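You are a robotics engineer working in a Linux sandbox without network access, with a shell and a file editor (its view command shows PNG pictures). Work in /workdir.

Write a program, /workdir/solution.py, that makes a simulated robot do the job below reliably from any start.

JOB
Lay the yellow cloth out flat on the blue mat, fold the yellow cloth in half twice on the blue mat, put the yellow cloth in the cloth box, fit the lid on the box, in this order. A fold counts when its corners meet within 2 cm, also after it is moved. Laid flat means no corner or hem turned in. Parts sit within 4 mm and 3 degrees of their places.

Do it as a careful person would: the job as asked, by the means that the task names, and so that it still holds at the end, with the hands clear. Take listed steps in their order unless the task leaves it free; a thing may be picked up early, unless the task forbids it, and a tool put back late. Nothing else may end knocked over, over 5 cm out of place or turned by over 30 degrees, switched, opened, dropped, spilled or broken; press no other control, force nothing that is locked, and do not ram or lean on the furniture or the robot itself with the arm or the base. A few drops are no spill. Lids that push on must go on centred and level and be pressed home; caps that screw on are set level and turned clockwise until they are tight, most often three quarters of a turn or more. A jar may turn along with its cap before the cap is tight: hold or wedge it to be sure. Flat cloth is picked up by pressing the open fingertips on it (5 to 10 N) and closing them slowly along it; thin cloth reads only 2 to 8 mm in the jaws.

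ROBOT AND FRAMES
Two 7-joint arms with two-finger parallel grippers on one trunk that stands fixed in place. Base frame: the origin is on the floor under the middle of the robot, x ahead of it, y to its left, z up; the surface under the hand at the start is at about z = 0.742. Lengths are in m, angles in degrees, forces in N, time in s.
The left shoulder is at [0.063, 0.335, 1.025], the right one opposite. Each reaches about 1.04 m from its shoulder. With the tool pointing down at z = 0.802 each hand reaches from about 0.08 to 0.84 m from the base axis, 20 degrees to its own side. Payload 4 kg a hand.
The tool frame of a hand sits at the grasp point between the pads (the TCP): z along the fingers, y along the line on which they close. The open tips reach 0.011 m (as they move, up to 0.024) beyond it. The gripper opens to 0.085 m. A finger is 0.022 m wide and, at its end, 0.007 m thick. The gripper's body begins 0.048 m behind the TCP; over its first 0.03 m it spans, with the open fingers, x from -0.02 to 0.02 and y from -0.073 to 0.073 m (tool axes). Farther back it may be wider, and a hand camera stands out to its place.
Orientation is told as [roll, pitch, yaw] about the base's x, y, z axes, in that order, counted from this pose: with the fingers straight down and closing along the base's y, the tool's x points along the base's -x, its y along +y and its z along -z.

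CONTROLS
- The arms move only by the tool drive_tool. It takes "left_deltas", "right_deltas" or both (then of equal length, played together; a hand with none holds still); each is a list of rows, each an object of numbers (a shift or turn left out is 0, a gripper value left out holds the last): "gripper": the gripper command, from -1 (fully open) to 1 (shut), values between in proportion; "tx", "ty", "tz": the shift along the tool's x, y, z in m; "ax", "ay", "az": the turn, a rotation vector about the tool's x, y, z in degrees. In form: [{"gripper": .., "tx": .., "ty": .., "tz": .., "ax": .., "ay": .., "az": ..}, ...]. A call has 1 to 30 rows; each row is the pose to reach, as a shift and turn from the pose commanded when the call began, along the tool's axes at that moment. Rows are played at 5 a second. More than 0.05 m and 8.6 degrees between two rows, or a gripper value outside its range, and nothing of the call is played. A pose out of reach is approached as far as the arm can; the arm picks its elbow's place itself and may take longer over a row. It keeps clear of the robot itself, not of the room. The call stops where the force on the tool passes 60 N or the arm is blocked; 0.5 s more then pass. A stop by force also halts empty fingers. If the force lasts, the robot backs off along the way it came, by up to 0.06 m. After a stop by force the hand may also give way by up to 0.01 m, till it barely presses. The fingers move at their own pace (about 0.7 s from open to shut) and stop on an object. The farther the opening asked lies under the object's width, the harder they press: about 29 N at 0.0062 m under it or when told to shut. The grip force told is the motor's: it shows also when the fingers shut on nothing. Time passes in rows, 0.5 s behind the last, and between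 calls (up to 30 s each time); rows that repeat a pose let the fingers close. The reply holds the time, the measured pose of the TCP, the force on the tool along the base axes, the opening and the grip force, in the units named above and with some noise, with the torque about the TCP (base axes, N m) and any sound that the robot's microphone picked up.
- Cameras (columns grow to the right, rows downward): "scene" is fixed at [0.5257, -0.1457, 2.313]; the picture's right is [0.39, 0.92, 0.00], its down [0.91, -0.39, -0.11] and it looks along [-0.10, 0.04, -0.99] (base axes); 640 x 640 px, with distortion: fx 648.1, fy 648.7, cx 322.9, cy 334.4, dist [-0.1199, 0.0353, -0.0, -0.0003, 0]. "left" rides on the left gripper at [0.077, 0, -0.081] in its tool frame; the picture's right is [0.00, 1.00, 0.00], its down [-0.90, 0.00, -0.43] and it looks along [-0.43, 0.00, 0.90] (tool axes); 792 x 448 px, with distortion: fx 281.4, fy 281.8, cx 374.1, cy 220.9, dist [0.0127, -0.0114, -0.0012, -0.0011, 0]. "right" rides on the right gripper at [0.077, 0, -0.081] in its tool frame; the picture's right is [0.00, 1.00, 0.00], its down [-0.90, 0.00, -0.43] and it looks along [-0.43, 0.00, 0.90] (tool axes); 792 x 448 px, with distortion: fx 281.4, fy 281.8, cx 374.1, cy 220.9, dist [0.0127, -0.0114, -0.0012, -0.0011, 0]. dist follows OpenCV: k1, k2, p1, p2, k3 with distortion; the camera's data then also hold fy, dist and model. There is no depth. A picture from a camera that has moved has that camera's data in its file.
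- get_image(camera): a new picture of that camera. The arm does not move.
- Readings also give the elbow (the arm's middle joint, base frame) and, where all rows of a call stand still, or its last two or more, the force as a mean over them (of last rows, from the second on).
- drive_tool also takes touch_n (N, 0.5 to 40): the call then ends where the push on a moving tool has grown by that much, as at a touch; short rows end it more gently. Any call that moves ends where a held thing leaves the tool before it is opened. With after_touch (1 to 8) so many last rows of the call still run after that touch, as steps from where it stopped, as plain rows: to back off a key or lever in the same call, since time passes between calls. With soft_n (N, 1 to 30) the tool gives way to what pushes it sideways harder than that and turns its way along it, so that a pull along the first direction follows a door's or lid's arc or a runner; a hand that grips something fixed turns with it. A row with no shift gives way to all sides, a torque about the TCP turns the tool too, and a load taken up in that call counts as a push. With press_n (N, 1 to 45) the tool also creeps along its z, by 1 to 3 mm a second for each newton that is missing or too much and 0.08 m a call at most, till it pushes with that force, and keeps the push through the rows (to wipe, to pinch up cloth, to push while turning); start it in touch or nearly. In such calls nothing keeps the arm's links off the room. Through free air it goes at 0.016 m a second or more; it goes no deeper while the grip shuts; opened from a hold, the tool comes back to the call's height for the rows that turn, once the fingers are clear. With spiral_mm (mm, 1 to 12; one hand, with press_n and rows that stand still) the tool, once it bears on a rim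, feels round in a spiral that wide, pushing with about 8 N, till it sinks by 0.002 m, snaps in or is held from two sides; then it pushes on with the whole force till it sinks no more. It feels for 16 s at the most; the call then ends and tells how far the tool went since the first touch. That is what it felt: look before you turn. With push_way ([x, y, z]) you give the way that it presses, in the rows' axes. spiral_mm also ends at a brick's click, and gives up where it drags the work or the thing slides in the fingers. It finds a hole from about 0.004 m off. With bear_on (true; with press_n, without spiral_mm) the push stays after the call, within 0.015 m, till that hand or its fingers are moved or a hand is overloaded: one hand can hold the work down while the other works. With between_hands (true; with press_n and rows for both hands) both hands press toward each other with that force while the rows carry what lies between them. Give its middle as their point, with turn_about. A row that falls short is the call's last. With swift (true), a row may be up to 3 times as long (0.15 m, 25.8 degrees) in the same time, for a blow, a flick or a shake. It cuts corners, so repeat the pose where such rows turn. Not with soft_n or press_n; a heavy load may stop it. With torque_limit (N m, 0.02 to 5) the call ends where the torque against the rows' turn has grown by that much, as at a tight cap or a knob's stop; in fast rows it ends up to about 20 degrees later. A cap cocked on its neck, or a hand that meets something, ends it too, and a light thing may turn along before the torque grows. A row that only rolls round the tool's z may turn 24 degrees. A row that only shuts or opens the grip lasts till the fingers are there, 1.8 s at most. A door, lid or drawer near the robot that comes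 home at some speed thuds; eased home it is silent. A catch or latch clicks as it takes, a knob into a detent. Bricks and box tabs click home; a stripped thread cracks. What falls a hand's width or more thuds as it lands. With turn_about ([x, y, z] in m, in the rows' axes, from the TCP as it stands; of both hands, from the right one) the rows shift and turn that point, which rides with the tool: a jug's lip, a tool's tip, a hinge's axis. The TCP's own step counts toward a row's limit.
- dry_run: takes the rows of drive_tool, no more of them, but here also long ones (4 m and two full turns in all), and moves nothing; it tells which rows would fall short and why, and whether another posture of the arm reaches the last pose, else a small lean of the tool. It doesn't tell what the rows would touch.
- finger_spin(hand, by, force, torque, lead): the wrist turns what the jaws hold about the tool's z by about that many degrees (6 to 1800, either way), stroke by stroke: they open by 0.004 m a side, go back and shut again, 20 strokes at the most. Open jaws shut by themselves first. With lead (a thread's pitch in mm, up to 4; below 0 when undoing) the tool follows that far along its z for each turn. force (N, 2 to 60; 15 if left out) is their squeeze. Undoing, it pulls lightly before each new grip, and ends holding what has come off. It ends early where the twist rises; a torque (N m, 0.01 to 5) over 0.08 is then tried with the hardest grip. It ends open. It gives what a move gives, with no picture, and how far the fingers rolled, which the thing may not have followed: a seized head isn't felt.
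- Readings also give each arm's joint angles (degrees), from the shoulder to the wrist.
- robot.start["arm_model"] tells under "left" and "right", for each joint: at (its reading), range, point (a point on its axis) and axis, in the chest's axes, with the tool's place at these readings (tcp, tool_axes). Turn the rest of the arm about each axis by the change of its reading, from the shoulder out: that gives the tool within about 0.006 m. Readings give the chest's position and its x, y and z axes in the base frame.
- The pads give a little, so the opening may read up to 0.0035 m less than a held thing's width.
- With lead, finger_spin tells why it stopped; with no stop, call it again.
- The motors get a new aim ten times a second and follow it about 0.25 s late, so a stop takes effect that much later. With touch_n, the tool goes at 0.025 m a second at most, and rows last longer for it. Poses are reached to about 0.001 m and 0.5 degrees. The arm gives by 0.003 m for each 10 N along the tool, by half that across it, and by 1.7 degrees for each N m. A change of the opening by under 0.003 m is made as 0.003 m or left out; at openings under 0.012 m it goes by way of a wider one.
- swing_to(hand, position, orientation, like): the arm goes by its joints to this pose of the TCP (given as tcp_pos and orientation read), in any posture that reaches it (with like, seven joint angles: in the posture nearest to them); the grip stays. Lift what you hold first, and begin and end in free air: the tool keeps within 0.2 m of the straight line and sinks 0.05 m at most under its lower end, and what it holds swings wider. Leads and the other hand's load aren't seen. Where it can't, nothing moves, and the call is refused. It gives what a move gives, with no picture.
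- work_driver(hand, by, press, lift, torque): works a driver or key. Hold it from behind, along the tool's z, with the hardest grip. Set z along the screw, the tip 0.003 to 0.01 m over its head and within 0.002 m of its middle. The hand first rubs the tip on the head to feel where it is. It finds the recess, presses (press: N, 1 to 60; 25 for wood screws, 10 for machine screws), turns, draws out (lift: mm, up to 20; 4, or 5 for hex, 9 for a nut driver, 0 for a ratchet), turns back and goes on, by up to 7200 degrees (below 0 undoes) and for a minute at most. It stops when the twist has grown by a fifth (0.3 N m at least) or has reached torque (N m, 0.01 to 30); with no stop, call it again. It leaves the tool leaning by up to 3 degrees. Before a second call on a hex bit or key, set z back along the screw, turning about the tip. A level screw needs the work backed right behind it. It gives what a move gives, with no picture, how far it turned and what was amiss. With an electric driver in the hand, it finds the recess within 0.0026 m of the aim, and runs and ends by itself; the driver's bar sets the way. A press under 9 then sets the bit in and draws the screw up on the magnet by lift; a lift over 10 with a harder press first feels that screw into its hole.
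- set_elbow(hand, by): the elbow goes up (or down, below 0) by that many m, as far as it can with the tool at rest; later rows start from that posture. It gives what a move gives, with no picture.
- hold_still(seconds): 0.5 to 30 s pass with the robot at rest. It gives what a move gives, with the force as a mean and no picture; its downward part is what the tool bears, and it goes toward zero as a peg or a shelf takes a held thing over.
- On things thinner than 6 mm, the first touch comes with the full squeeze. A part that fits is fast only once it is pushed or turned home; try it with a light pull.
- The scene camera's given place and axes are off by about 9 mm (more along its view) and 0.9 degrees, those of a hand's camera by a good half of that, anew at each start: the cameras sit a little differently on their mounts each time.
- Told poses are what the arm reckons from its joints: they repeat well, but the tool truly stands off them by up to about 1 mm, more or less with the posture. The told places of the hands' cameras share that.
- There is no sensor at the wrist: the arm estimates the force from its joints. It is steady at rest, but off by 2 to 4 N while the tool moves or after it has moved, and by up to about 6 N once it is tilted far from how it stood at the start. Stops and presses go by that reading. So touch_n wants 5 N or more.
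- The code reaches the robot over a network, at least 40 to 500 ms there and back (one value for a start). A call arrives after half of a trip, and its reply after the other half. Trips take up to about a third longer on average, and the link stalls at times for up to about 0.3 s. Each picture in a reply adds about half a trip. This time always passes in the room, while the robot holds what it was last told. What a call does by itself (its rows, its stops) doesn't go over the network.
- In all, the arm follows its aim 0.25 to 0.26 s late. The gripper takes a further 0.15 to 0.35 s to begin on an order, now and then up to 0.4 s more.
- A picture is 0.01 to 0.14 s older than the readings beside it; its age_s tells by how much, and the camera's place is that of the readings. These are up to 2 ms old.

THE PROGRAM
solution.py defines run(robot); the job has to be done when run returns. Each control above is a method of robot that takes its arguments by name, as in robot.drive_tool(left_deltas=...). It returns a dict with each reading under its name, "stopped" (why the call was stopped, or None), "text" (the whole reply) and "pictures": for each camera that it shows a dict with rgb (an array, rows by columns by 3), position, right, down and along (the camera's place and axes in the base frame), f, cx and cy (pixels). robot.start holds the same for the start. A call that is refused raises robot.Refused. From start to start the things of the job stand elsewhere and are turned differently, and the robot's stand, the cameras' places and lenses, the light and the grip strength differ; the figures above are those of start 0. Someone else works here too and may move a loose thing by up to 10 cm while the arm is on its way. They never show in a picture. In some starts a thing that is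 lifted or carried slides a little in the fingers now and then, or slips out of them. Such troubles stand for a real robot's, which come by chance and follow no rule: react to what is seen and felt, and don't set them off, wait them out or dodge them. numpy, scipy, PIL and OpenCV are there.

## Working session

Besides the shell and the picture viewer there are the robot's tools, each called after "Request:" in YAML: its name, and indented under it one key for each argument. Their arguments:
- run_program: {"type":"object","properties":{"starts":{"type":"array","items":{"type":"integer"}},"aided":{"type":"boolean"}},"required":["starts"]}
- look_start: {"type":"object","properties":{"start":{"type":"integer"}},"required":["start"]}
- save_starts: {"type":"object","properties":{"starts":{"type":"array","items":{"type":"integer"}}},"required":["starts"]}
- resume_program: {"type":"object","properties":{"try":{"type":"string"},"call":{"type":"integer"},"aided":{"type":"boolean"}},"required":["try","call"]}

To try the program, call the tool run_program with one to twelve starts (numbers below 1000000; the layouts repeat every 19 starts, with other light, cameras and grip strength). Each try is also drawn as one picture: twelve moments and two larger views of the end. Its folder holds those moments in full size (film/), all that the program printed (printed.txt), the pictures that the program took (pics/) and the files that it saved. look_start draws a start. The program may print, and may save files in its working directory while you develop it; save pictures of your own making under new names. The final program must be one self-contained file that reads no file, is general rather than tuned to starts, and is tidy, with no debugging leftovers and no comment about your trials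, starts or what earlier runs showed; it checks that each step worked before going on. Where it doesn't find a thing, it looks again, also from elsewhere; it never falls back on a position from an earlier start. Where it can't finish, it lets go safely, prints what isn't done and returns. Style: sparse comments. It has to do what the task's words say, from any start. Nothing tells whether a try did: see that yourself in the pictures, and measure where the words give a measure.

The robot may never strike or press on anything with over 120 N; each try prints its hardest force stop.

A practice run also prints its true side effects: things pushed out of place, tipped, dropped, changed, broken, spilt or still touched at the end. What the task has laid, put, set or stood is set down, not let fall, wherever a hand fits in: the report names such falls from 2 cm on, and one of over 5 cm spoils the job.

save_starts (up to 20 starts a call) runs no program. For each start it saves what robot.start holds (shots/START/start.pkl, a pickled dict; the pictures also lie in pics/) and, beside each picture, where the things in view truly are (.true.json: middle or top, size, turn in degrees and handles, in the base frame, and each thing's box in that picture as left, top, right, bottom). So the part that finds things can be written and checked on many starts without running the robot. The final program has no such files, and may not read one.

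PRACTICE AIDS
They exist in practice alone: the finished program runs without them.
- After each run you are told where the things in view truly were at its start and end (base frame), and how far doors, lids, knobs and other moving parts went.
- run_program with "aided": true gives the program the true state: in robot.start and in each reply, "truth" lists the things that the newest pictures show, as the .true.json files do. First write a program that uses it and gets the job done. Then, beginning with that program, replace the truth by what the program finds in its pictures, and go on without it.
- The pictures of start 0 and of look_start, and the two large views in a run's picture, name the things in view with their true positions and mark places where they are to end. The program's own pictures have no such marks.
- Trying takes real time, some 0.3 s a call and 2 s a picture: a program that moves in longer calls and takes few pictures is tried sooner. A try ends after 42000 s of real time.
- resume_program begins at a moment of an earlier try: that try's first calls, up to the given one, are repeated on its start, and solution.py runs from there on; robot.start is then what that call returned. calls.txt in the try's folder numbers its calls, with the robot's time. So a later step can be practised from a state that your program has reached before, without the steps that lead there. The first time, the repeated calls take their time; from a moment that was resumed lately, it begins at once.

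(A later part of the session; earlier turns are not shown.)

```bash
cd /workdir; grep -hE "^--" runs/062_*/log.txt | grep -E "hang|down" | cut -c1-130; grep -hE "^--" runs/063_*/log.txt | tail -7 | cut -c1-130; for d in runs/089_*; do echo -n "${d:14} "; grep -E "^STRIP|^STROKES|^HEMLEN|^STAGG" $d/log.txt | sed -E 's/STRIP \[[^]]*\] (\[[^]]*\]).*/\1/; s/STROKES //' | grep -v "\[0.0, 0.0, 0.0\]\|11.7, 'r': 11.7" | tr -d "'," | tr '\n' ' ' | sed 's/  */ /g; s/\.0//g' | cut -c1-420; echo; done; python3 dev/f1s.py 089 | sed -E 's/\| ha.*\| do/do/' | cut -c1-110
```

```text
-- 140 turn15 hang (23 -17 32) (14 -15 27) (11 -1 29) (21 -6 32) (95 -5 116) w 1.6 G20 clear -0.002
-- 142  down (5 141 1) (9 159 1) (4 159 3) (16 161 2) (93 73 4) w 1.6 G22 clear 0.015
-- 144 turn25 hang (23 -5 31) (16 1 26) (12 9 30) (19 6 32) (96 -2 116) w 1.6 G17 clear -0.002
-- 146  down (-1 138 1) (3 156 1) (6 158 3) (16 160 3) (92 73 4) w 1.6 G27 clear -0.007
-- 148 lean hang (25 -5 31) (18 2 27) (11 11 30) (19 7 32) (97 -1 116) w 1.6 G21 clear -0.002
-- 150  down (23 154 1) (20 163 1) (5 158 3) (14 160 3) (97 73 4) w 1.6 G18 clear 0.049
-- 152 turn15lean hang (25 -6 31) (18 5 27) (10 13 30) (17 10 32) (97 -2 116) w 1.6 G23 clear -0.002
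-- 154  down (10 147 1) (12 163 1) (5 159 3) (14 159 3) (94 73 4) w 1.6 G15 clear 0.049
-- 164 top (-127 -275 5) (-125 -268 5) (-127 -271 7) (-117 -274 8) top 29 gaps [4, 4, 8, 10, 10, 10]
-- shift [-0.0103, 0.006]
-- 168 tidied (-138 -271 5) (-137 -263 5) (-137 -267 7) (-128 -267 8) top 30 gaps [9, 10]
-- 170 top (-138 -271 5) (-137 -263 5) (-137 -267 7) (-128 -267 8) top 30 gaps [4, 4, 7, 9, 9, 10]
-- shift [-0.0095, 0.004]
-- 174 tidied (-148 -268 5) (-148 -261 5) (-148 -264 7) (-141 -265 8) top 30 gaps [8, 8]
-- 176 top (-148 -268 5) (-148 -261 5) (-148 -264 7) (-141 -265 8) top 30 gaps [3, 4, 6, 7, 8, 8]
40 [5.3 5 6] {l: 3.8 r: 4.6} [7.5 7.5 8] HEMLEN 347 STAGGER [0 6] STAGGER [18 0] [2.5 2.5 4] {l: 5.9 r: 7.4} [9.3 8.3 8] HEMLEN 329 

41 [12.8 12.3 13.5] HEMLEN 356 STAGGER [0 13] STAGGER [0 10] 

42 [11 8.5 8.3] HEMLEN 354 STAGGER [6 12] STAGGER [20 3] STAGGER [19 6] [0 0 3.3] {l: 7.6 r: 11.7} [9.3 10 14.5] HEMLEN 362 STAGGER [18 9] 

43 [3 6.5 6] {l: 0 r: 4.2} [9 8.5 5.8] HEMLEN 343 [0 0 1.3] {l: 8.6 r: 11.7} [8.3 7.5 11] HEMLEN 356 STAGGER [0 19] 

44 [0 3.5 5.3] {l: 3.6 r: 11.7} [9.5 10.3 7.5] HEMLEN 360 STAGGER [0 9] STAGGER [2 6] 

45 [3.5 3.5 4.5] {l: 5.2 r: 6.2} [8 8 9] HEMLEN 354 STAGGER [0 6] STAGGER [9 0] 

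46 [3.8 1.8 0] {l: 9.3 r: 5.6} [8 5 2.8] {l: 6.8 r: 3.6} [10.8 8.5 6.5] {l: 5 r: 0} [11.5 10 9] HEMLEN 357 

47 [3.3 6.5 9.8] {l: 0 r: 7.2} [9 9.8 9.5] HEMLEN 346 [10.5 7.8 5.3] {l: 6 r: 0} [10.5 8.8 9] HEMLEN 353 STAGGER [0 11] STAGGER [17 7] STAGGER [17 8] 

48 [10.5 8 6.3] {l: 5 r: 0} [12 10 10.5] HEMLEN 356 STAGGER [8 8] STAGGER [6 7] 

49 [6.8 5.5 4.5] {l: 4.8 r: 3.6} [9 8.3 8.5] HEMLEN 353 STAGGER [0 7] STAGGER [0 0] 

50 [6.8 6.5 5.5] {l: 3.6 r: 3.6} [7.8 8.5 7.3] HEMLEN 353 STAGGER [0 8] STAGGER [24 0] [6.3 6 6.5] {l: 3.6 r: 3.6} [8 8.5 8.3] HEMLEN 357 STAGGER [0 4] STAGGER [33 0] STAGGER [33 3] 

51 [8.8 6 6] {l: 4.6 r: 3.6} [9.8 8 8.5] HEMLEN 359 

40:173 0 dg+4 1.9 1.9 do a(-6 0 1) b(-4 -6 3) W-3/2 z [26 25]
40:326 1 dg+10 1.9 1.9 do a(-16 -13 0) b(-7 -5 0) W-4/-12 z [37 28]
41:203 1 dg-7 1.9 1.9 do a(0 9 5) b(1 6 1) W-1/1 z [24 28]
42:111 -1 dg-1 2.0 2.0 do a(-1 -3 3) b(-11 0 2) W2/0 z [25 30]
42:285 1 dg+14 2.4 2.0 2.0 do a(-5 -6 4) b(0 -10 0) W-3/0 z [29 29]
43:309 0 dg+7 1.9 1.9 do a(-24 -12 4) b(-1 -2 0) W-2/-12 z [33 28]
43:399 0 dg-2 1.9 1.9 1.9 do a(-2 14 5) b(2 10 5) W-4/0 z [33 28]
44:162 -2 dg+0 1.9 1.9 1.9 do a(-3 4 8) b(-3 0 4) W-1/2 z [29 23]
45:125 0 dg-6 2.0 2.0 do a(-4 3 11) b(-8 1 3) W0/2 z [26 28]
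46:121 0 dg+0 2.0 2.0 do a(-11 1 1) b(-11 0 10) W1/2 z [29 30]
46:438 -1 dg+0 2.0 2.0 2.0 do a(0 3 9) b(-11 -1 -3) W-6/-2 z [29 29]
47:114 0 dg-6 2.0 2.0 do a(-5 0 1) b(-1 3 7) W2/0 z [26 29]
47:202 0 dg+5 2.0 2.0 do a(-1 -7 0) b(-5 -11 0) W0/3 z [31 30]
48:115 0 dg+0 1.9 1.9 do a(0 2 4) b(1 -1 5) W0/3 z [26 28]
49:115 0 dg-2 2.0 2.0 do a(-3 0 0) b(-6 2 0) W3/1 z [27 30]
50:113 0 dg-2 2.0 2.0 do a(-3 2 3) b(-7 2 5) W0/0 z [26 29]
50:370 -1 dg+2 2.0 2.0 do a(-6 -1 0) b(-12 -1 -1) W1/1 z [29 29]
51:410 0 dg-2 2.2 2.2 do a(-7 3 3) b(-9 -2 3) W-3/1 z [29 25]
```

```bash
cd /workdir; ls; wc -l src/*.py; cat build.py
```

```text
build.py
dev
loc
log.txt
pics
runs
shots
solution.py
src
start0
  545 src/a_base.py
  131 src/b_shape.py
  113 src/c_job.py
  195 src/d_cloth.py
   92 src/dbg.py
  175 src/e_spread.py
  154 src/f_fold.py
  151 src/g_lid.py
   51 src/z_run.py
 1607 total
import sys, re, glob, json, pickle
final = '--final' in sys.argv
mains = [a for a in sys.argv[1:] if not a.startswith('--')]
parts = sorted(glob.glob('/workdir/src/[a-z]_*.py'))
parts += mains
text = ''.join(open(p).read() for p in parts)
if final:
    text = ''.join(l for l in text.splitlines(True) if '#DBG' not in l)
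else:
    extra = open('/workdir/src/dbg.py').read()
    for a in sys.argv:
        if a.startswith('--resume='):
            run, call = a[9:].split(':'); call = int(call)
            st = json.load(open(f'/workdir/runs/{run}/state.json'))
            if 'origin' not in st: st = st[str(max([int(k) for k in st if int(k) <= call + 2] or [min(map(int, st))]))]
            am = pickle.load(open('/workdir/shots/%d/start.pkl' % (int(run.split('start')[1]) % 19), 'rb'))['arm_model']
            st.update(call=call, arm_model={h: {'point': [list(map(float, p)) for p in am[h]['point']]} for h in ('left', 'right')})
            extra += 'RESUME = ' + repr(st) + '\n'
    text = text.replace('\nclass Trouble(', extra + '\nclass Trouble(', 1)
compile(text, 'solution.py', 'exec')
open('/workdir/solution.py', 'w').write(text)
print(len(text.splitlines()), 'lines')
```

```bash
cd /workdir; cat src/a_*.py src/b_*.py
```

```text
"""Lay the cloth flat, fold it twice, put it in its box and fit the lid.

Places are in the mat's frame: origin at its middle, x away from the robot, y to the left,
z the height over the mat. A hand's place is that of its closed fingertips.
"""
import re
from collections import namedtuple
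from contextlib import suppress
from itertools import permutations, product

import cv2
import numpy as np
from scipy.optimize import least_squares
from scipy.spatial.transform import Rotation

HANDS = ("left", "right")
SIDE = {"left": 1, "right": -1}
OTHER = {"left": "right", "right": "left"}

TABLE_Z = 0.742
MAT = (0.487, 1.02)
TABLE_EDGE = -MAT[0] / 2
CLOTH = 0.355
BOX, BOX_HEIGHT = 0.25, 0.045
LID, LID_HEIGHT, LID_PLUG = 0.254, 0.010, 0.006
SIGN_X, SIGN_TOP = 0.195, 0.38

TIP, FINGER = 0.025, 0.022
WRIST = 0.335
UPPER_ARM, FOREARM = 0.421, 0.314
OPEN = 0.085
DOWN = np.diag([-1.0, 1.0, -1.0])

# Balls that cover wrist, knuckles and camera: x, y, z in the tool's frame, and radius.
HULL = np.array([(0, 0, z, 0.046) for z in (-0.1, -0.15, -0.2, -0.25, -0.3)] + [(0, y, -0.06, 0.024) for y in (-0.05, 0, 0.05)]
                + [(0.082, y, -0.095, 0.023) for y in (-0.022, 0, 0.022)])


class Trouble(Exception):
    """A step did not work; it may be tried again."""


class Slipped(Trouble):
    """Something has left the fingers."""


class Misfolded(Trouble):
    """The fold is no good; the cloth has to be laid flat again."""


def heading(degrees):
    return np.array([np.cos(np.radians(degrees)), np.sin(np.radians(degrees))])


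def bearing(v):
    return np.degrees(np.arctan2(v[1], v[0]))


def norm(v):
    return np.linalg.norm(v, axis=-1)


def unit(v):
    return v / np.maximum(norm(v), 1e-9)[..., None]


def across(v):
    return np.stack([-v[..., 1], v[..., 0]], -1)


def wrap(angle, period):
    return (angle + period / 2) % period - period / 2


def turn_z(degrees):
    return Rotation.from_euler("z", degrees, degrees=True).as_matrix()


def at_height(xy, z):
    xy = np.asarray(xy, float)
    return np.concatenate([xy, np.broadcast_to(np.asarray(z, float)[..., None], xy.shape[:-1] + (1,))], -1)


class Frame:
    """The mat's frame within the base frame; it lies far ahead until the mat is found."""

    def __init__(self):
        self.origin, self.axes = np.array([1.0, 0.0, TABLE_Z]), np.eye(3)

    def shift(self, centre, yaw):
        self.origin, self.axes = self.to_base(at_height(centre, 0)), self.axes @ turn_z(yaw)

    def to_base(self, points):
        return self.origin + np.asarray(points) @ self.axes.T

    def from_base(self, points):
        return (np.asarray(points) - self.origin) @ self.axes


# ---------------------------------------------------------------- moving

def spot(xy=None, z=None, yaw=None, grip=None, tilt=None):
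    """A waypoint; what is left out stays. tilt: degrees that the wrist leans toward x and y."""
    nan = np.nan
    return np.array([*((nan, nan) if xy is None else xy[:2]), nan if z is None else z, nan if yaw is None else yaw,
                     *((nan, nan) if tilt is None else tilt), nan if grip is None else grip], float)


def finger_shortfall(width):
    """How much less far the tips reach at this opening than when shut."""
    return np.interp(width, [0, 0.02, 0.03, 0.04, 0.06, OPEN], [0, 0.0002, 0.0007, 0.0016, 0.005, 0.013])


class Arms:
    def __init__(self, robot, frame):
        self.robot, self.frame, self.reply = robot, frame, robot.start
        chest = np.array(robot.start["chest position"])
        self.shoulder = {h: chest + robot.start["arm_model"][h]["point"][1] for h in HANDS}
        self.aim, self.at = {}, {}
        self.adopt()

    def measured(self, hand):
        turn = Rotation.from_euler("xyz", self.reply[hand + "_orientation"], degrees=True).as_matrix()
        return np.array(self.reply[hand + "_tcp_pos"], float), turn @ DOWN

    def tip(self, hand):
        position, axes = self.measured(hand)
        return self.frame.from_base(position + TIP * axes[:, 2])

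    def width(self, hand):
        return self.reply[hand + "_grip_width"]

    def squeeze(self, hand):
        return self.reply[hand + "_grasp_force"]

    def force(self, hand):
        return np.array(self.reply[hand + "_force"]) @ self.frame.axes

    def adopt(self, hands=HANDS):
        """Take the measured poses as the commanded ones."""
        for h in hands:
            self.aim[h] = self.measured(h)
            turn = self.frame.axes.T @ self.aim[h][1] @ DOWN
            lean = np.degrees(np.arccos(np.clip(turn[2, 2], -1, 1))) * unit(turn[:2, 2])
            yaw = bearing((self.leaning(lean).T @ turn)[:, 0])
            near, grip = (self.at[h][3], self.at[h][6]) if h in self.at else (0.0, self.width(h))
            self.at[h] = spot(self.tip(h), self.tip(h)[2], near + wrap(yaw - near, 360), grip, lean)

    @staticmethod
    def leaning(tilt):
        return Rotation.from_rotvec([-tilt[1], tilt[0], 0], degrees=True).as_matrix()

    def reaches(self, hand, tip, axes):
        """Whether the arm takes this pose, clear of the sign behind the mat."""
        foot, up = self.frame.from_base(tip), -axes[:, 2] @ self.frame.axes
        if foot[2] < SIGN_TOP and foot[0] + up[0] * max(0.08, 0.3 - foot[2]) > SIGN_X - 0.063:
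            return False
        arm = tip - WRIST * axes[:, 2] - self.shoulder[hand]
        length = norm(arm)
        if length > 0.72:
            return False
        at_wrist = np.arccos(np.clip((length ** 2 + FOREARM ** 2 - UPPER_ARM ** 2) / (2 * length * FOREARM), -1, 1))
        return np.degrees(np.arccos(arm @ axes[:, 2] / length) - at_wrist) < 102

    def has_room(self, hand, tip, axes):
        """Whether the wrist is far enough from the shoulder for the elbow."""
        arm = tip - WRIST * axes[:, 2] - self.shoulder[hand]
        return norm(arm) > 0.265 and norm(arm - [0, 0, UPPER_ARM]) > 0.36

    def takes(self, hand, xy, yaw, tilt):
        """Whether the hand can stand on the mat like this."""
        pose = self.frame.to_base(at_height(xy, 0.01)), self.frame.axes @ self.leaning(tilt) @ turn_z(yaw) @ DOWN
        return self.reaches(hand, *pose) and self.has_room(hand, *pose)

    def solve(self, hand, s):
        """The TCP's pose for a waypoint, with as much more lean as the arm needs."""
        tip = self.frame.to_base(s[:3])

        def axes(lean):
            return self.frame.axes @ self.leaning(s[4:6] + lean) @ turn_z(s[3]) @ DOWN

        if self.has_room(hand, tip, axes(0)):
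            fits, way = self.reaches, unit(self.frame.from_base(self.shoulder[hand])[:2] - s[:2])
        else:
            fits, way = self.has_room, heading(0)
        low, high = 0.0, 0.0 if fits(hand, tip, axes(0)) else 70.0
        while high - low > 0.1:
            middle = (low + high) / 2
            low, high = (low, middle) if fits(hand, tip, axes(middle * way)) else (middle, high)
        return tip - TIP * axes(high * way)[:, 2], axes(high * way)

    def level_tilt(self, hand, xy, yaw, most=16):
        """The least lean that reaches xy and keeps both fingertips on the mat, or None."""
        tilts = (lean * heading(yaw) for lean in sorted(range(-most, most + 1, 2), key=abs))
        return next((tilt for tilt in tilts if self.takes(hand, xy, yaw, 0.95 * tilt)), None)

    def hand_gap(self, spots):
        left, right = (position + HULL[:, :3] @ axes.T for position, axes in (self.solve(h, spots[h]) for h in HANDS))
        return (norm(left[:, None] - right) - HULL[:, 3, None] - HULL[:, 3]).min()

    def clearance(self, spots):
        """Roughly, the room left between the two hands and forearms."""
        wrists = {h: position - (WRIST - TIP) * axes[:, 2] for h in HANDS for position, axes in [self.solve(h, spots[h])]}
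        passing = min(norm((np.linspace(wrists[h], self.shoulder[h], 30)[:18] - wrists[OTHER[h]])[:, :2]).min() for h in HANDS)
        return min(self.hand_gap(spots) - 0.008, passing - 0.095)

    def keep_apart(self, row, room):
        """The row, its hands leaning away from each other as far as this much room takes."""
        both = {**self.at, **row}
        way = unit(both["left"][:2] - both["right"][:2])
        for lean in range(0, 32, 2):
            leaning = {h: s + spot((0, 0), 0, 0, 0, SIDE[h] * lean * way) for h, s in row.items()}
            if self.hand_gap({**both, **leaning}) > room:
                if lean: dbg("LEAN", lean)  #DBG
                return leaning
        raise Trouble("the hands would meet")

    def rows_through(self, waypoints, step):
        rows = [self.at]
        for waypoint in waypoints:
            last = rows[-1]
            end = {h: np.where(np.isnan(s), last[h], s) for h, s in waypoint.items()}
            count = max(self.row_count(h, last[h], end[h], step) for h in end)
            rows += [{h: (1 - u) * last[h] + u * end[h] for h in end} for u in np.linspace(0, 1, count + 1)[1:]]
        return rows[1:]

    def move(self, paths, step=0.045, **options):
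        """Lead hands through their waypoints together. Returns whether a touch ended the move."""
        paths = {h: [p] if isinstance(p, np.ndarray) else list(p) for h, p in paths.items()}
        waypoints = [{h: p[min(k, len(p) - 1)] for h, p in paths.items()} for k in range(max(map(len, paths.values())))]
        room = min(0.006, self.hand_gap(self.at) - 0.001)
        rows = self.rows_through([self.keep_apart(row, room) for row in self.rows_through(waypoints, step)], step)
        while rows:
            stopped, played = self.play({h: [row[h] for row in rows[:30]] for h in paths}, options), 30
            if stopped and "touch_n" in options and "as was asked" in stopped:
                return True
            if stopped and "left the tool" in stopped and any(h + " hand" in stopped and self.at[h][6] > 0.04 for h in paths):
                played = int(re.search(r"row (\d+)", stopped)[1]) - 1
            elif stopped:
                raise (Slipped if "left the tool" in stopped else Trouble)(stopped)
            rows = rows[played:]
        return False

    def row_count(self, hand, a, b, step):
        count = max(1, int(np.ceil(max(norm(b[:3] - a[:3]) / step, norm(b[3:6] - a[3:6]) / 7.5) - 1e-6)))
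        while count < 200:
            poses = [self.solve(hand, s) for s in np.linspace(a, b, count + 1)]
            if all(norm(q[0] - p[0]) < 0.047 and np.trace(p[1].T @ q[1]) > 1 + 2 * np.cos(np.radians(7.8))
                   for p, q in zip(poses, poses[1:])):
                break
            count += 1 + count // 8
        return count

    @staticmethod
    def next_pose(last, wanted):
        """The wanted pose, turned no farther from the last than a row allows."""
        turn = Rotation.from_matrix(last[1].T @ wanted[1]).as_rotvec(degrees=True)
        axes = last[1] @ Rotation.from_rotvec(unit(turn) * min(norm(turn), 8.3), degrees=True).as_matrix()
        return wanted[0] + TIP * (wanted[1] - axes)[:, 2], axes

    def play(self, track, options):
        """Drive the rows of one call. Returns why it stopped, or None."""
        rows, ends = {}, {}
        for h, spots in track.items():
            position, axes = self.aim[h]
            rows[h + "_deltas"] = []
            ends[h] = self.aim[h]
            for s in spots:
                ends[h] = self.next_pose(ends[h], self.solve(h, s))
                delta = [*(axes.T @ (ends[h][0] - position)),
                         *Rotation.from_matrix(axes.T @ ends[h][1]).as_rotvec(degrees=True),
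                         np.clip(1 - 2 * s[6] / OPEN, -1, 1)]
                rows[h + "_deltas"].append(dict(zip(("tx", "ty", "tz", "ax", "ay", "az", "gripper"), map(float, delta))))
        try:
            self.reply = self.robot.drive_tool(**rows, **options)
        except self.robot.Refused as refusal:
            return str(refusal)
        stopped = self.reply["stopped"]
        for h, spots in track.items():
            self.aim[h], self.at[h] = ends[h], spots[-1].copy()
        dbg_move(self, track, options)  #DBG
        short = [h for h in track if norm(self.measured(h)[0] - ends[h][0]) > 0.015]
        if stopped or short:
            self.adopt(track)
            return stopped or f"the {short[0]} hand fell short"
        for h in track:
            if self.at[h][2] > 0.04 and norm(self.force(h)) < 5 and norm(self.measured(h)[0] - ends[h][0]) > 0.0015:
                self.aim[h] = (self.measured(h)[0], ends[h][1])
        return None

    def wait(self, seconds):
        self.reply = self.robot.hold_still(seconds=seconds)

    def feel_round(self, hand):
        """Press lightly and feel in a spiral for the place where the held thing sinks in."""
        self.reply = self.robot.drive_tool(**{hand + "_deltas": [{"tz": 0.0}] * 3}, press_n=9, spiral_mm=5)
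        self.adopt([hand])
        dbg("spiral", self.reply["text"][:300])  #DBG

    def swing_home(self, hand):
        """Bring the arm into a posture with its elbow out and room to turn the wrist."""
        side = SIDE[hand]
        position = self.shoulder[hand] + [0.32, -0.02 * side, 0.04]
        self.reply = self.robot.swing_to(hand=hand, position=[float(v) for v in position],
                                         orientation=[0, 0, 30 * side], like=[-38, 14, -50, 98, 11, 73, 130])
        self.at[hand][3] = 30 * side
        self.adopt([hand])

    def awkward(self, hand):
        _, lift, twist, *_ = self.reply[hand + "_joint angles"]
        return lift < 5 or not -85 < twist < -20


# ---------------------------------------------------------------- seeing

def yellowness(rgb):
    return (np.minimum(rgb[..., 0], rgb[..., 1]) - rgb[..., 2]) / (rgb.sum(-1) + 45)


def blueness(rgb):
    return np.minimum(rgb[..., 2] - rgb[..., 0], 2.5 * (rgb[..., 2] - rgb[..., 1])) / (rgb.sum(-1) + 45)


def greenness(rgb):
    return (rgb[..., 1] - np.maximum(rgb[..., 0], rgb[..., 2])) / (rgb.sum(-1) + 45)


def paleness(rgb):
    return rgb.min(-1) / (rgb.max(-1) + 40)


class View:
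    """A picture with its camera. mount: the camera's error (shift, turn), in its own axes."""

    def __init__(self, picture, frame, mount, hand=None):
        self.rgb = np.asarray(picture["rgb"], np.float32)
        self.frame, self.mount, self.hand = frame, mount, hand
        self.told = np.array(picture["position"]), np.array([picture[k] for k in ("right", "down", "along")])
        self.focal = np.array([picture["f"], picture.get("fy", picture["f"])])
        self.centre = np.array([picture["cx"], picture["cy"]])
        self.dist = np.array(picture.get("dist", np.zeros(5)), float)
        self.clear = np.ones(self.rgb.shape[:2], np.float32)
        if hand:
            self.mask_fingers()

    def mask_fingers(self):
        rgb = cv2.blur(self.rgb, (3, 3))
        dark = (rgb.max(-1) < 125) & (blueness(rgb) < 0.1) & (yellowness(rgb) < 0.12) & (greenness(rgb) < 0.1)
        dark[:int(self.centre[1] + 0.1 * self.focal[1])] = False
        self.clear[cv2.dilate(cv2.morphologyEx(dark.astype(np.uint8), cv2.MORPH_OPEN, np.ones((7, 7))), np.ones((7, 7))) > 0] = 0
< truncated lines 351-372 >
...),
                cv2.remap(self.clear, pixels, None, cv2.INTER_LINEAR) > 0.99)

    def sight(self, points):
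        """Lines of sight to places, in the camera's axes."""
        position, axes = self.pose()
        return (points - position) @ axes.T

    def land(self, sights, z):
        position, axes = self.pose()
        rays = sights @ axes
        return position[:2] + rays[..., :2] * ((z - position[2]) / rays[..., 2])[..., None]


class Grid:
    """Square cells on a level plane; rows run along x, columns along y."""

    def __init__(self, low, high, cell):
        self.low, self.cell = np.array(low, float), cell
        self.xy = np.stack(np.meshgrid(*[np.arange(a, b, cell) for a, b in zip(low, high)], indexing="ij"), -1)

    def place(self, row_column):
        return self.low + np.asarray(row_column) * self.cell

    def share(self, views, test, z=0.0):
        """For each cell, the share of the views that see it in which it passes the test; NaN if unseen."""
        hits, seen = 0.0, 0.0
        for view in views:
            rgb, clear = view.sample(at_height(self.xy, z))
            hits, seen = hits + (test(rgb) & clear), seen + clear
        return np.where(seen > 0, hits / np.maximum(seen, 1), np.nan)


class Slab:
    """A level rectangle with upright sides from foot to top."""

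    def __init__(self, centre, yaw, size, foot, top):
        self.centre, self.yaw, self.size = np.array(centre, float), float(yaw), np.ones(2) * size
        self.foot, self.top = foot, top

    def sides(self):
        for k in range(4):
            yield heading(self.yaw + 90 * k), self.size[k % 2] / 2, self.size[1 - k % 2] / 2

    def corners(self):
        return np.array([self.centre + out * reach + across(out) * half for out, reach, half in self.sides()])

    def distance(self, xy):
        """How far places lie outside the rim; below zero inside."""
        return np.max([(xy - self.centre) @ out - reach for out, reach, _ in self.sides()], 0)


def best_rectangle(grid, share, size, yaws, allowed=True):
    """Centre, yaw and score of the rectangle that best covers the share and ends where it ends."""
    signed = np.nan_to_num(2 * share - 1).astype(np.float32)
    radius = int((np.hypot(*size) / 2 + 0.04) / grid.cell)
    offsets = np.stack(np.mgrid[-radius:radius + 1, -radius:radius + 1], -1) * grid.cell
    best = (None, 0.0, -1.0)
    for yaw in yaws:
        beyond = np.maximum(abs(offsets @ heading(yaw)) - size[0] / 2, abs(offsets @ heading(yaw + 90)) - size[1] / 2)
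        inside, ring = (beyond < 0) & (beyond > -0.03), (beyond > 0) & (beyond < 0.03)
        kernel = (inside / inside.sum() - ring / ring.sum()) / 4 + (beyond < 0) / (beyond < 0).sum() / 2
        score = np.where(allowed, cv2.filter2D(signed, -1, kernel.astype(np.float32), borderType=cv2.BORDER_CONSTANT), -1)
        peak = np.unravel_index(np.argmax(score), score.shape)
        if score[peak] > best[2]:
            best = (grid.place(peak), yaw, float(score[peak]))
    return best


def outline_marks(views, slab, tone, step, span):
    """Where each view shows the slab's outline: (view, side, height, lines of sight)."""
    marks = []
    offsets = np.linspace(-span - 0.004, span + 0.004, int((span + 0.004) / 0.00025) + 1)
    for view in views:
        eye = view.pose()[0]
        for k, (out, reach, half) in enumerate(slab.sides()):
            z = slab.foot if (eye[:2] - slab.centre) @ out > reach else slab.top
            line = slab.centre + out * reach + np.linspace(0.02 - half, half - 0.02, 24)[:, None] * across(out)
            rgb, clear = view.sample(at_height(line[:, None] + offsets[:, None] * out, z))
            level = tone(rgb)
            drop = level[:, :-16] - level[:, 16:]
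            found = []
            for i, j in enumerate(drop.argmax(1)):
                if drop[i, j] > step and clear[i, j:j + 17].all():
                    slope = np.maximum(-np.diff(level[i, j:j + 17]), 0) ** 2
                    found.append(line[i] + out * (slope @ (offsets[j:j + 16] + 0.00025) / slope.sum()))
            if len(found) >= 4:
                marks.append((view, k, z, view.sight(at_height(found, z))))
    return marks


def outline_gaps(marks, slab):
    sides = list(slab.sides())
    return np.concatenate([(view.land(sights, z) - slab.centre) @ sides[k][0] - sides[k][1] for view, k, z, sights in marks])


def fit_slabs(jobs, mounts=()):
    """Fit slabs to their outlines, and with them the given camera mounts.

    jobs: (slab, views, tone, step). Returns for each the share of its marks that lie on the outline."""
    slabs = [job[0] for job in jobs]
    sizes = [s.size.copy() for s in slabs]
    quality = [0.0] * len(jobs)
    for span in (0.02, 0.008, 0.004):
        marks = [outline_marks(views, slab, tone, step, span) for slab, views, tone, step in jobs]
        if any(len({m[1] for m in found}) < 3 for found in marks):
            return [0.0] * len(jobs)

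        def residuals(v):
            priors = []
            for i, slab in enumerate(slabs):
                slab.centre, slab.yaw, slab.size = v[4 * i:4 * i + 2] / 1000, v[4 * i + 2], sizes[i] + v[4 * i + 3] / 1000
                priors.append(v[4 * i + 3])
            for i, mount in enumerate(mounts):
                mount[:] = v[4 * len(slabs) + 6 * i:][:6] / 1000
                priors += list(mount / ([0.005] * 3 + [0.01] * 3))
            return np.concatenate([outline_gaps(m, s) / 0.001 for m, s in zip(marks, slabs)] + [priors])

        start = np.concatenate([[*s.centre * 1000, s.yaw, 0] for s in slabs] + [m * 1000 for m in mounts])
        residuals(least_squares(residuals, start, loss="soft_l1" if span > 0.01 else "cauchy", max_nfev=40).x)
        quality = [float(np.mean(abs(outline_gaps(m, s)) < 0.002)) * min(1.0, sum(len(x[3]) for x in m) / 50)
                   for m, s in zip(marks, slabs)]
    return quality


def whiteness(rgb):
    return rgb.min(-1) / 255


def is_pale(rgb):
    return paleness(rgb) > 0.55


def is_green(rgb):
    return greenness(rgb) > 0.1


def disc(radius, hole=0):
    """A kernel that averages over a disc or a ring; its radii are in cells."""
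    distance = norm(np.stack(np.mgrid[-radius:radius + 1, -radius:radius + 1], -1))
    kernel = np.float32((distance < radius) & (distance >= hole))
    return kernel / kernel.sum()


def locate_mat(views):
    grid = Grid((-1.0, -0.9), (0.15, 0.9), 0.008)
    centre, yaw, score = best_rectangle(grid, grid.share(views, lambda c: blueness(c) > 0.1), MAT, range(-20, 21))
    return Slab(centre, yaw, MAT, 0, 0) if score > 0.1 else None


def locate_lid(views):
    grid = Grid((-0.36, -0.66), (0.36, 0.7), 0.005)
    green = np.nan_to_num(grid.share(views, is_green, 0.025)) > 0.45
    centre, yaw, score = best_rectangle(grid, grid.share(views, is_pale, LID_HEIGHT), (LID, LID), range(-45, 45, 3),
                                        cv2.dilate(green.astype(np.uint8), np.ones((7, 7))) > 0)
    return Slab(centre, yaw, LID, LID_HEIGHT, LID_HEIGHT) if score > 0.5 else None


def locate_knob(view):
    grid = Grid((-0.3, -0.56), (0.2, 0.56), 0.003)
    green, pale = (np.nan_to_num(grid.share([view], test, 0.03)).astype(np.float32) for test in (is_green, is_pale))
    score = cv2.filter2D(green, -1, disc(8)) * (cv2.filter2D(pale, -1, disc(25, 16)) > 0.8)
    return grid.place(np.unravel_index(np.argmax(score), score.shape)) if score.max() > 0.25 else None


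def locate_box(views, lid):
    grid = Grid((-0.36, -0.66), (0.36, 0.66), 0.005)
    allowed = (abs(grid.xy[..., 0]) < 0.2) & (abs(grid.xy[..., 1]) < 0.5) & (norm(grid.xy - lid.centre) > 0.18)
    share = grid.share(views, lambda c: is_pale(c) | (yellowness(c) > 0.12), BOX_HEIGHT * 0.7)
    pale = np.nan_to_num(grid.share(views, is_pale, BOX_HEIGHT * 0.7))
    allowed &= cv2.blur(pale, (48, 48)) > 0.3
    centre, yaw, score = best_rectangle(grid, share, (BOX, BOX), range(-45, 45, 3), allowed)
    return Slab(centre, yaw, BOX, 0.002, BOX_HEIGHT) if score > 0.45 else None



SQUARE, HEM = 0.68, 0.6


def is_yellow(rgb):
    return yellowness(rgb) > 0.08


def hem_shadows(view, start, end, inward, z):
    """For each centimetre along an edge of the cloth: how far inward of this line the edge lies,
    a row of depths inward of the edge, and how much of a hem's thin shadow shows at each."""
    offsets, count = np.arange(-0.02, 0.06, 0.0005), round(norm(end - start) / 0.01)
    places = np.linspace(start, end, 10 * count)[:, None] + offsets[:, None] * inward
    rgb = view.sample(at_height(places, z))[0].reshape(count, 10, -1, 3).mean(1)
    yellow = rgb[..., 0] - rgb[..., 2]
    edges = offsets[np.argmax(yellow > 0.6 * np.percentile(yellow, 75, axis=1, keepdims=True), 1)]
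    depths, red = offsets - edges[:, None], rgb[..., 0] / (np.median(rgb[:, -40:, :1], 1) + 1)
    return edges, depths, cv2.morphologyEx(red, cv2.MORPH_BLACKHAT, np.ones((1, 9))) * (depths > 0.0015)


def hem_length(view, middle, inward):
    """How far apart the tips of the outermost hem are."""
    local = np.mgrid[-0.02:0.03:0.0005, -0.21:0.21:0.0005].T
    places = middle + local @ np.array([inward, across(inward)])
    cloth = local[is_yellow(view.sample(at_height(places, 0.001))[0]) & (places[..., 0] > TABLE_EDGE + 0.005)]
    return sum(side * cloth[np.argmax(cloth @ [-2.5, side]), 1] for side in (1, -1))


class Corner:
    """A tip of the outline: its place, the way into the cloth, and how square it is."""

    def __init__(self, xy, inward, score):
        self.xy, self.inward, self.score = xy, inward, score


class Shape:
    """The cloth's outline on the mat."""

    def __init__(self, views, z=0.002):
        self.views = views
        self.grid = Grid((TABLE_EDGE - 0.004, -0.56), (0.28, 0.52), 0.002)
        share = self.grid.share(views, is_yellow, z)
        mask = cv2.morphologyEx((np.nan_to_num(share) > 0.99).astype(np.uint8), cv2.MORPH_CLOSE, np.ones((3, 3)))
        contours = cv2.findContours(mask, cv2.RETR_EXTERNAL, cv2.CHAIN_APPROX_NONE)[0]
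        contour = max(contours, key=cv2.contourArea, default=None)
        if contour is None or cv2.contourArea(contour) * self.grid.cell ** 2 < 0.002:
            raise Trouble("the cloth is not in sight")
        self.mask = cv2.drawContours(np.zeros_like(mask), [contour], 0, 1, -1).astype(np.float32)
        self.outline = self.grid.place(contour[:, 0, ::-1])
        self.cover = self.mask.sum() * self.grid.cell ** 2 / CLOTH ** 2
        self.centre = self.grid.xy[self.mask > 0].mean(0)
        self.loose = np.maximum(self.mask, np.nan_to_num(share, nan=1) > 0).astype(np.float32)

    def sample(self, layer, points):
        cells = ((points - self.grid.low) / self.grid.cell)[..., ::-1].astype(np.float32)
        return cv2.remap(layer, cells.reshape(len(cells), -1, 2), None, cv2.INTER_LINEAR).reshape(cells.shape[:-1])

    def corners(self, radius=0.06):
        """The tips of the outline, the squarest first."""
        angles = np.arange(0, 360, 4)
        fan = heading(angles).T[:, None] * np.linspace(0.012, radius, 8)[:, None]
        cover, loose = (self.sample(m, self.outline[:, None, None] + fan).mean(-1) for m in (self.mask, self.loose))
        off = abs(wrap(angles[:, None] - angles, 360))
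        wedge, flanks = off < 45, (off > 45) & (off < 90)
        score = cover @ (wedge / wedge.sum(0)) - loose @ ((off > 45) / flanks.sum(0))
        best = score.max(1) * (self.outline[:, 0] > TABLE_EDGE + 0.007)
        found = []
        for i in np.argsort(-best):
            if best[i] > 0.2 and all(norm(self.outline[i] - c.xy) > 0.05 for c in found):
                found.append(Corner(self.outline[i], unit(cover[i] @ heading(angles).T), float(best[i])))
        return found

    def hem_near(self, xy):
        """The point of the outline nearest to xy."""
        point = self.outline[np.argmin(norm(self.outline - xy))]
        around = heading(np.arange(0, 360, 10)).T
        return Corner(point, unit(self.sample(self.mask, point + 0.02 * around[None])[0] @ around), 0.0)

    def hem_ends(self, corner):
        """Where the two hems beside a corner cease to run straight, as if there were corners."""
        loop = np.roll(self.outline, -np.argmin(norm(self.outline - corner.xy)), 0)
        for path in (loop, loop[::-1]):
            for k in range(20, len(path)):
                way = unit(path[k] - corner.xy)
                if abs((path[:k] - corner.xy) @ across(way)).max() > 0.014 or unit(path[k] - path[k - 12]) @ way < 0.85:
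                    break
            yield Corner(path[k - 8], unit(across(way) * np.sign(corner.inward @ across(way)) - way), HEM)

    def square_corner(self, corner):
        """Where the two hems beside a square corner meet; None if they are not about there."""
        hems = np.array([heading(bearing(corner.inward) + turn) for turn in (-45, 45)])
        xy = corner.xy
        for span in (0.035, 0.012):
            local = (self.outline - xy) @ hems.T
            beside = [local[(abs(local[:, k]) < span) & (abs(local[:, 1 - k] - span - 0.02) < 0.02), k] for k in (0, 1)]
            if min(map(len, beside)) < 8:
                return None
            xy = xy + np.array([np.median(b) - self.grid.cell / 2 for b in beside]) @ hems
        return Corner(xy, corner.inward, corner.score)

    def rectangle(self):
        """The rectangle that the outline follows best, its yaw within 45 degrees of zero."""
        yaw = wrap(cv2.minAreaRect(np.float32(self.outline * 1000))[2], 90)
        axes = np.array([heading(yaw), heading(yaw + 90)])
        low, high = np.percentile(self.outline @ axes.T, [6, 94], axis=0)
        return Slab((low + high) / 2 @ axes, yaw, high - low + self.grid.cell, 0, 0)

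    def misfit(self, slab):
        """How far the outline and the rim of the slab are apart at worst."""
        corners = slab.corners()
        gaps = norm(np.linspace(corners, np.roll(corners, 1, 0), 100).reshape(-1, 1, 2) - self.outline)
        return max(gaps.min(0).max(), gaps.min(1).max())

    def dog_ears(self):
        """The corners of a rectangular outline whose tips are turned in."""
        slab = self.rectangle()
        corners = [self.square_corner(c) or c for c in (Corner(xy, unit(slab.centre - xy), 1.0) for xy in slab.corners())]
        return [c for c in corners if ((self.outline - c.xy) @ c.inward).min() > 0.0077]

    def about_folded(self, times, misfit):
        """Whether the outline is about that of the cloth lying flat and folded so many times."""
        slab = self.rectangle()
        off = slab.size - CLOTH / np.array([(1, 1), (2, 1), (2, 2)][times])
        return abs(off).max() < 0.0105 and self.misfit(slab) < misfit and self.cover * 2 ** times > 0.955 and not self.overhangs()

    def folded(self, times):
        return self.about_folded(times, 0.014 + 0.004 * times) if times else self.about_folded(0, 0.014) and not self.dog_ears()

    def overhangs(self):
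        return self.outline[:, 0].min() < TABLE_EDGE + 0.002
```

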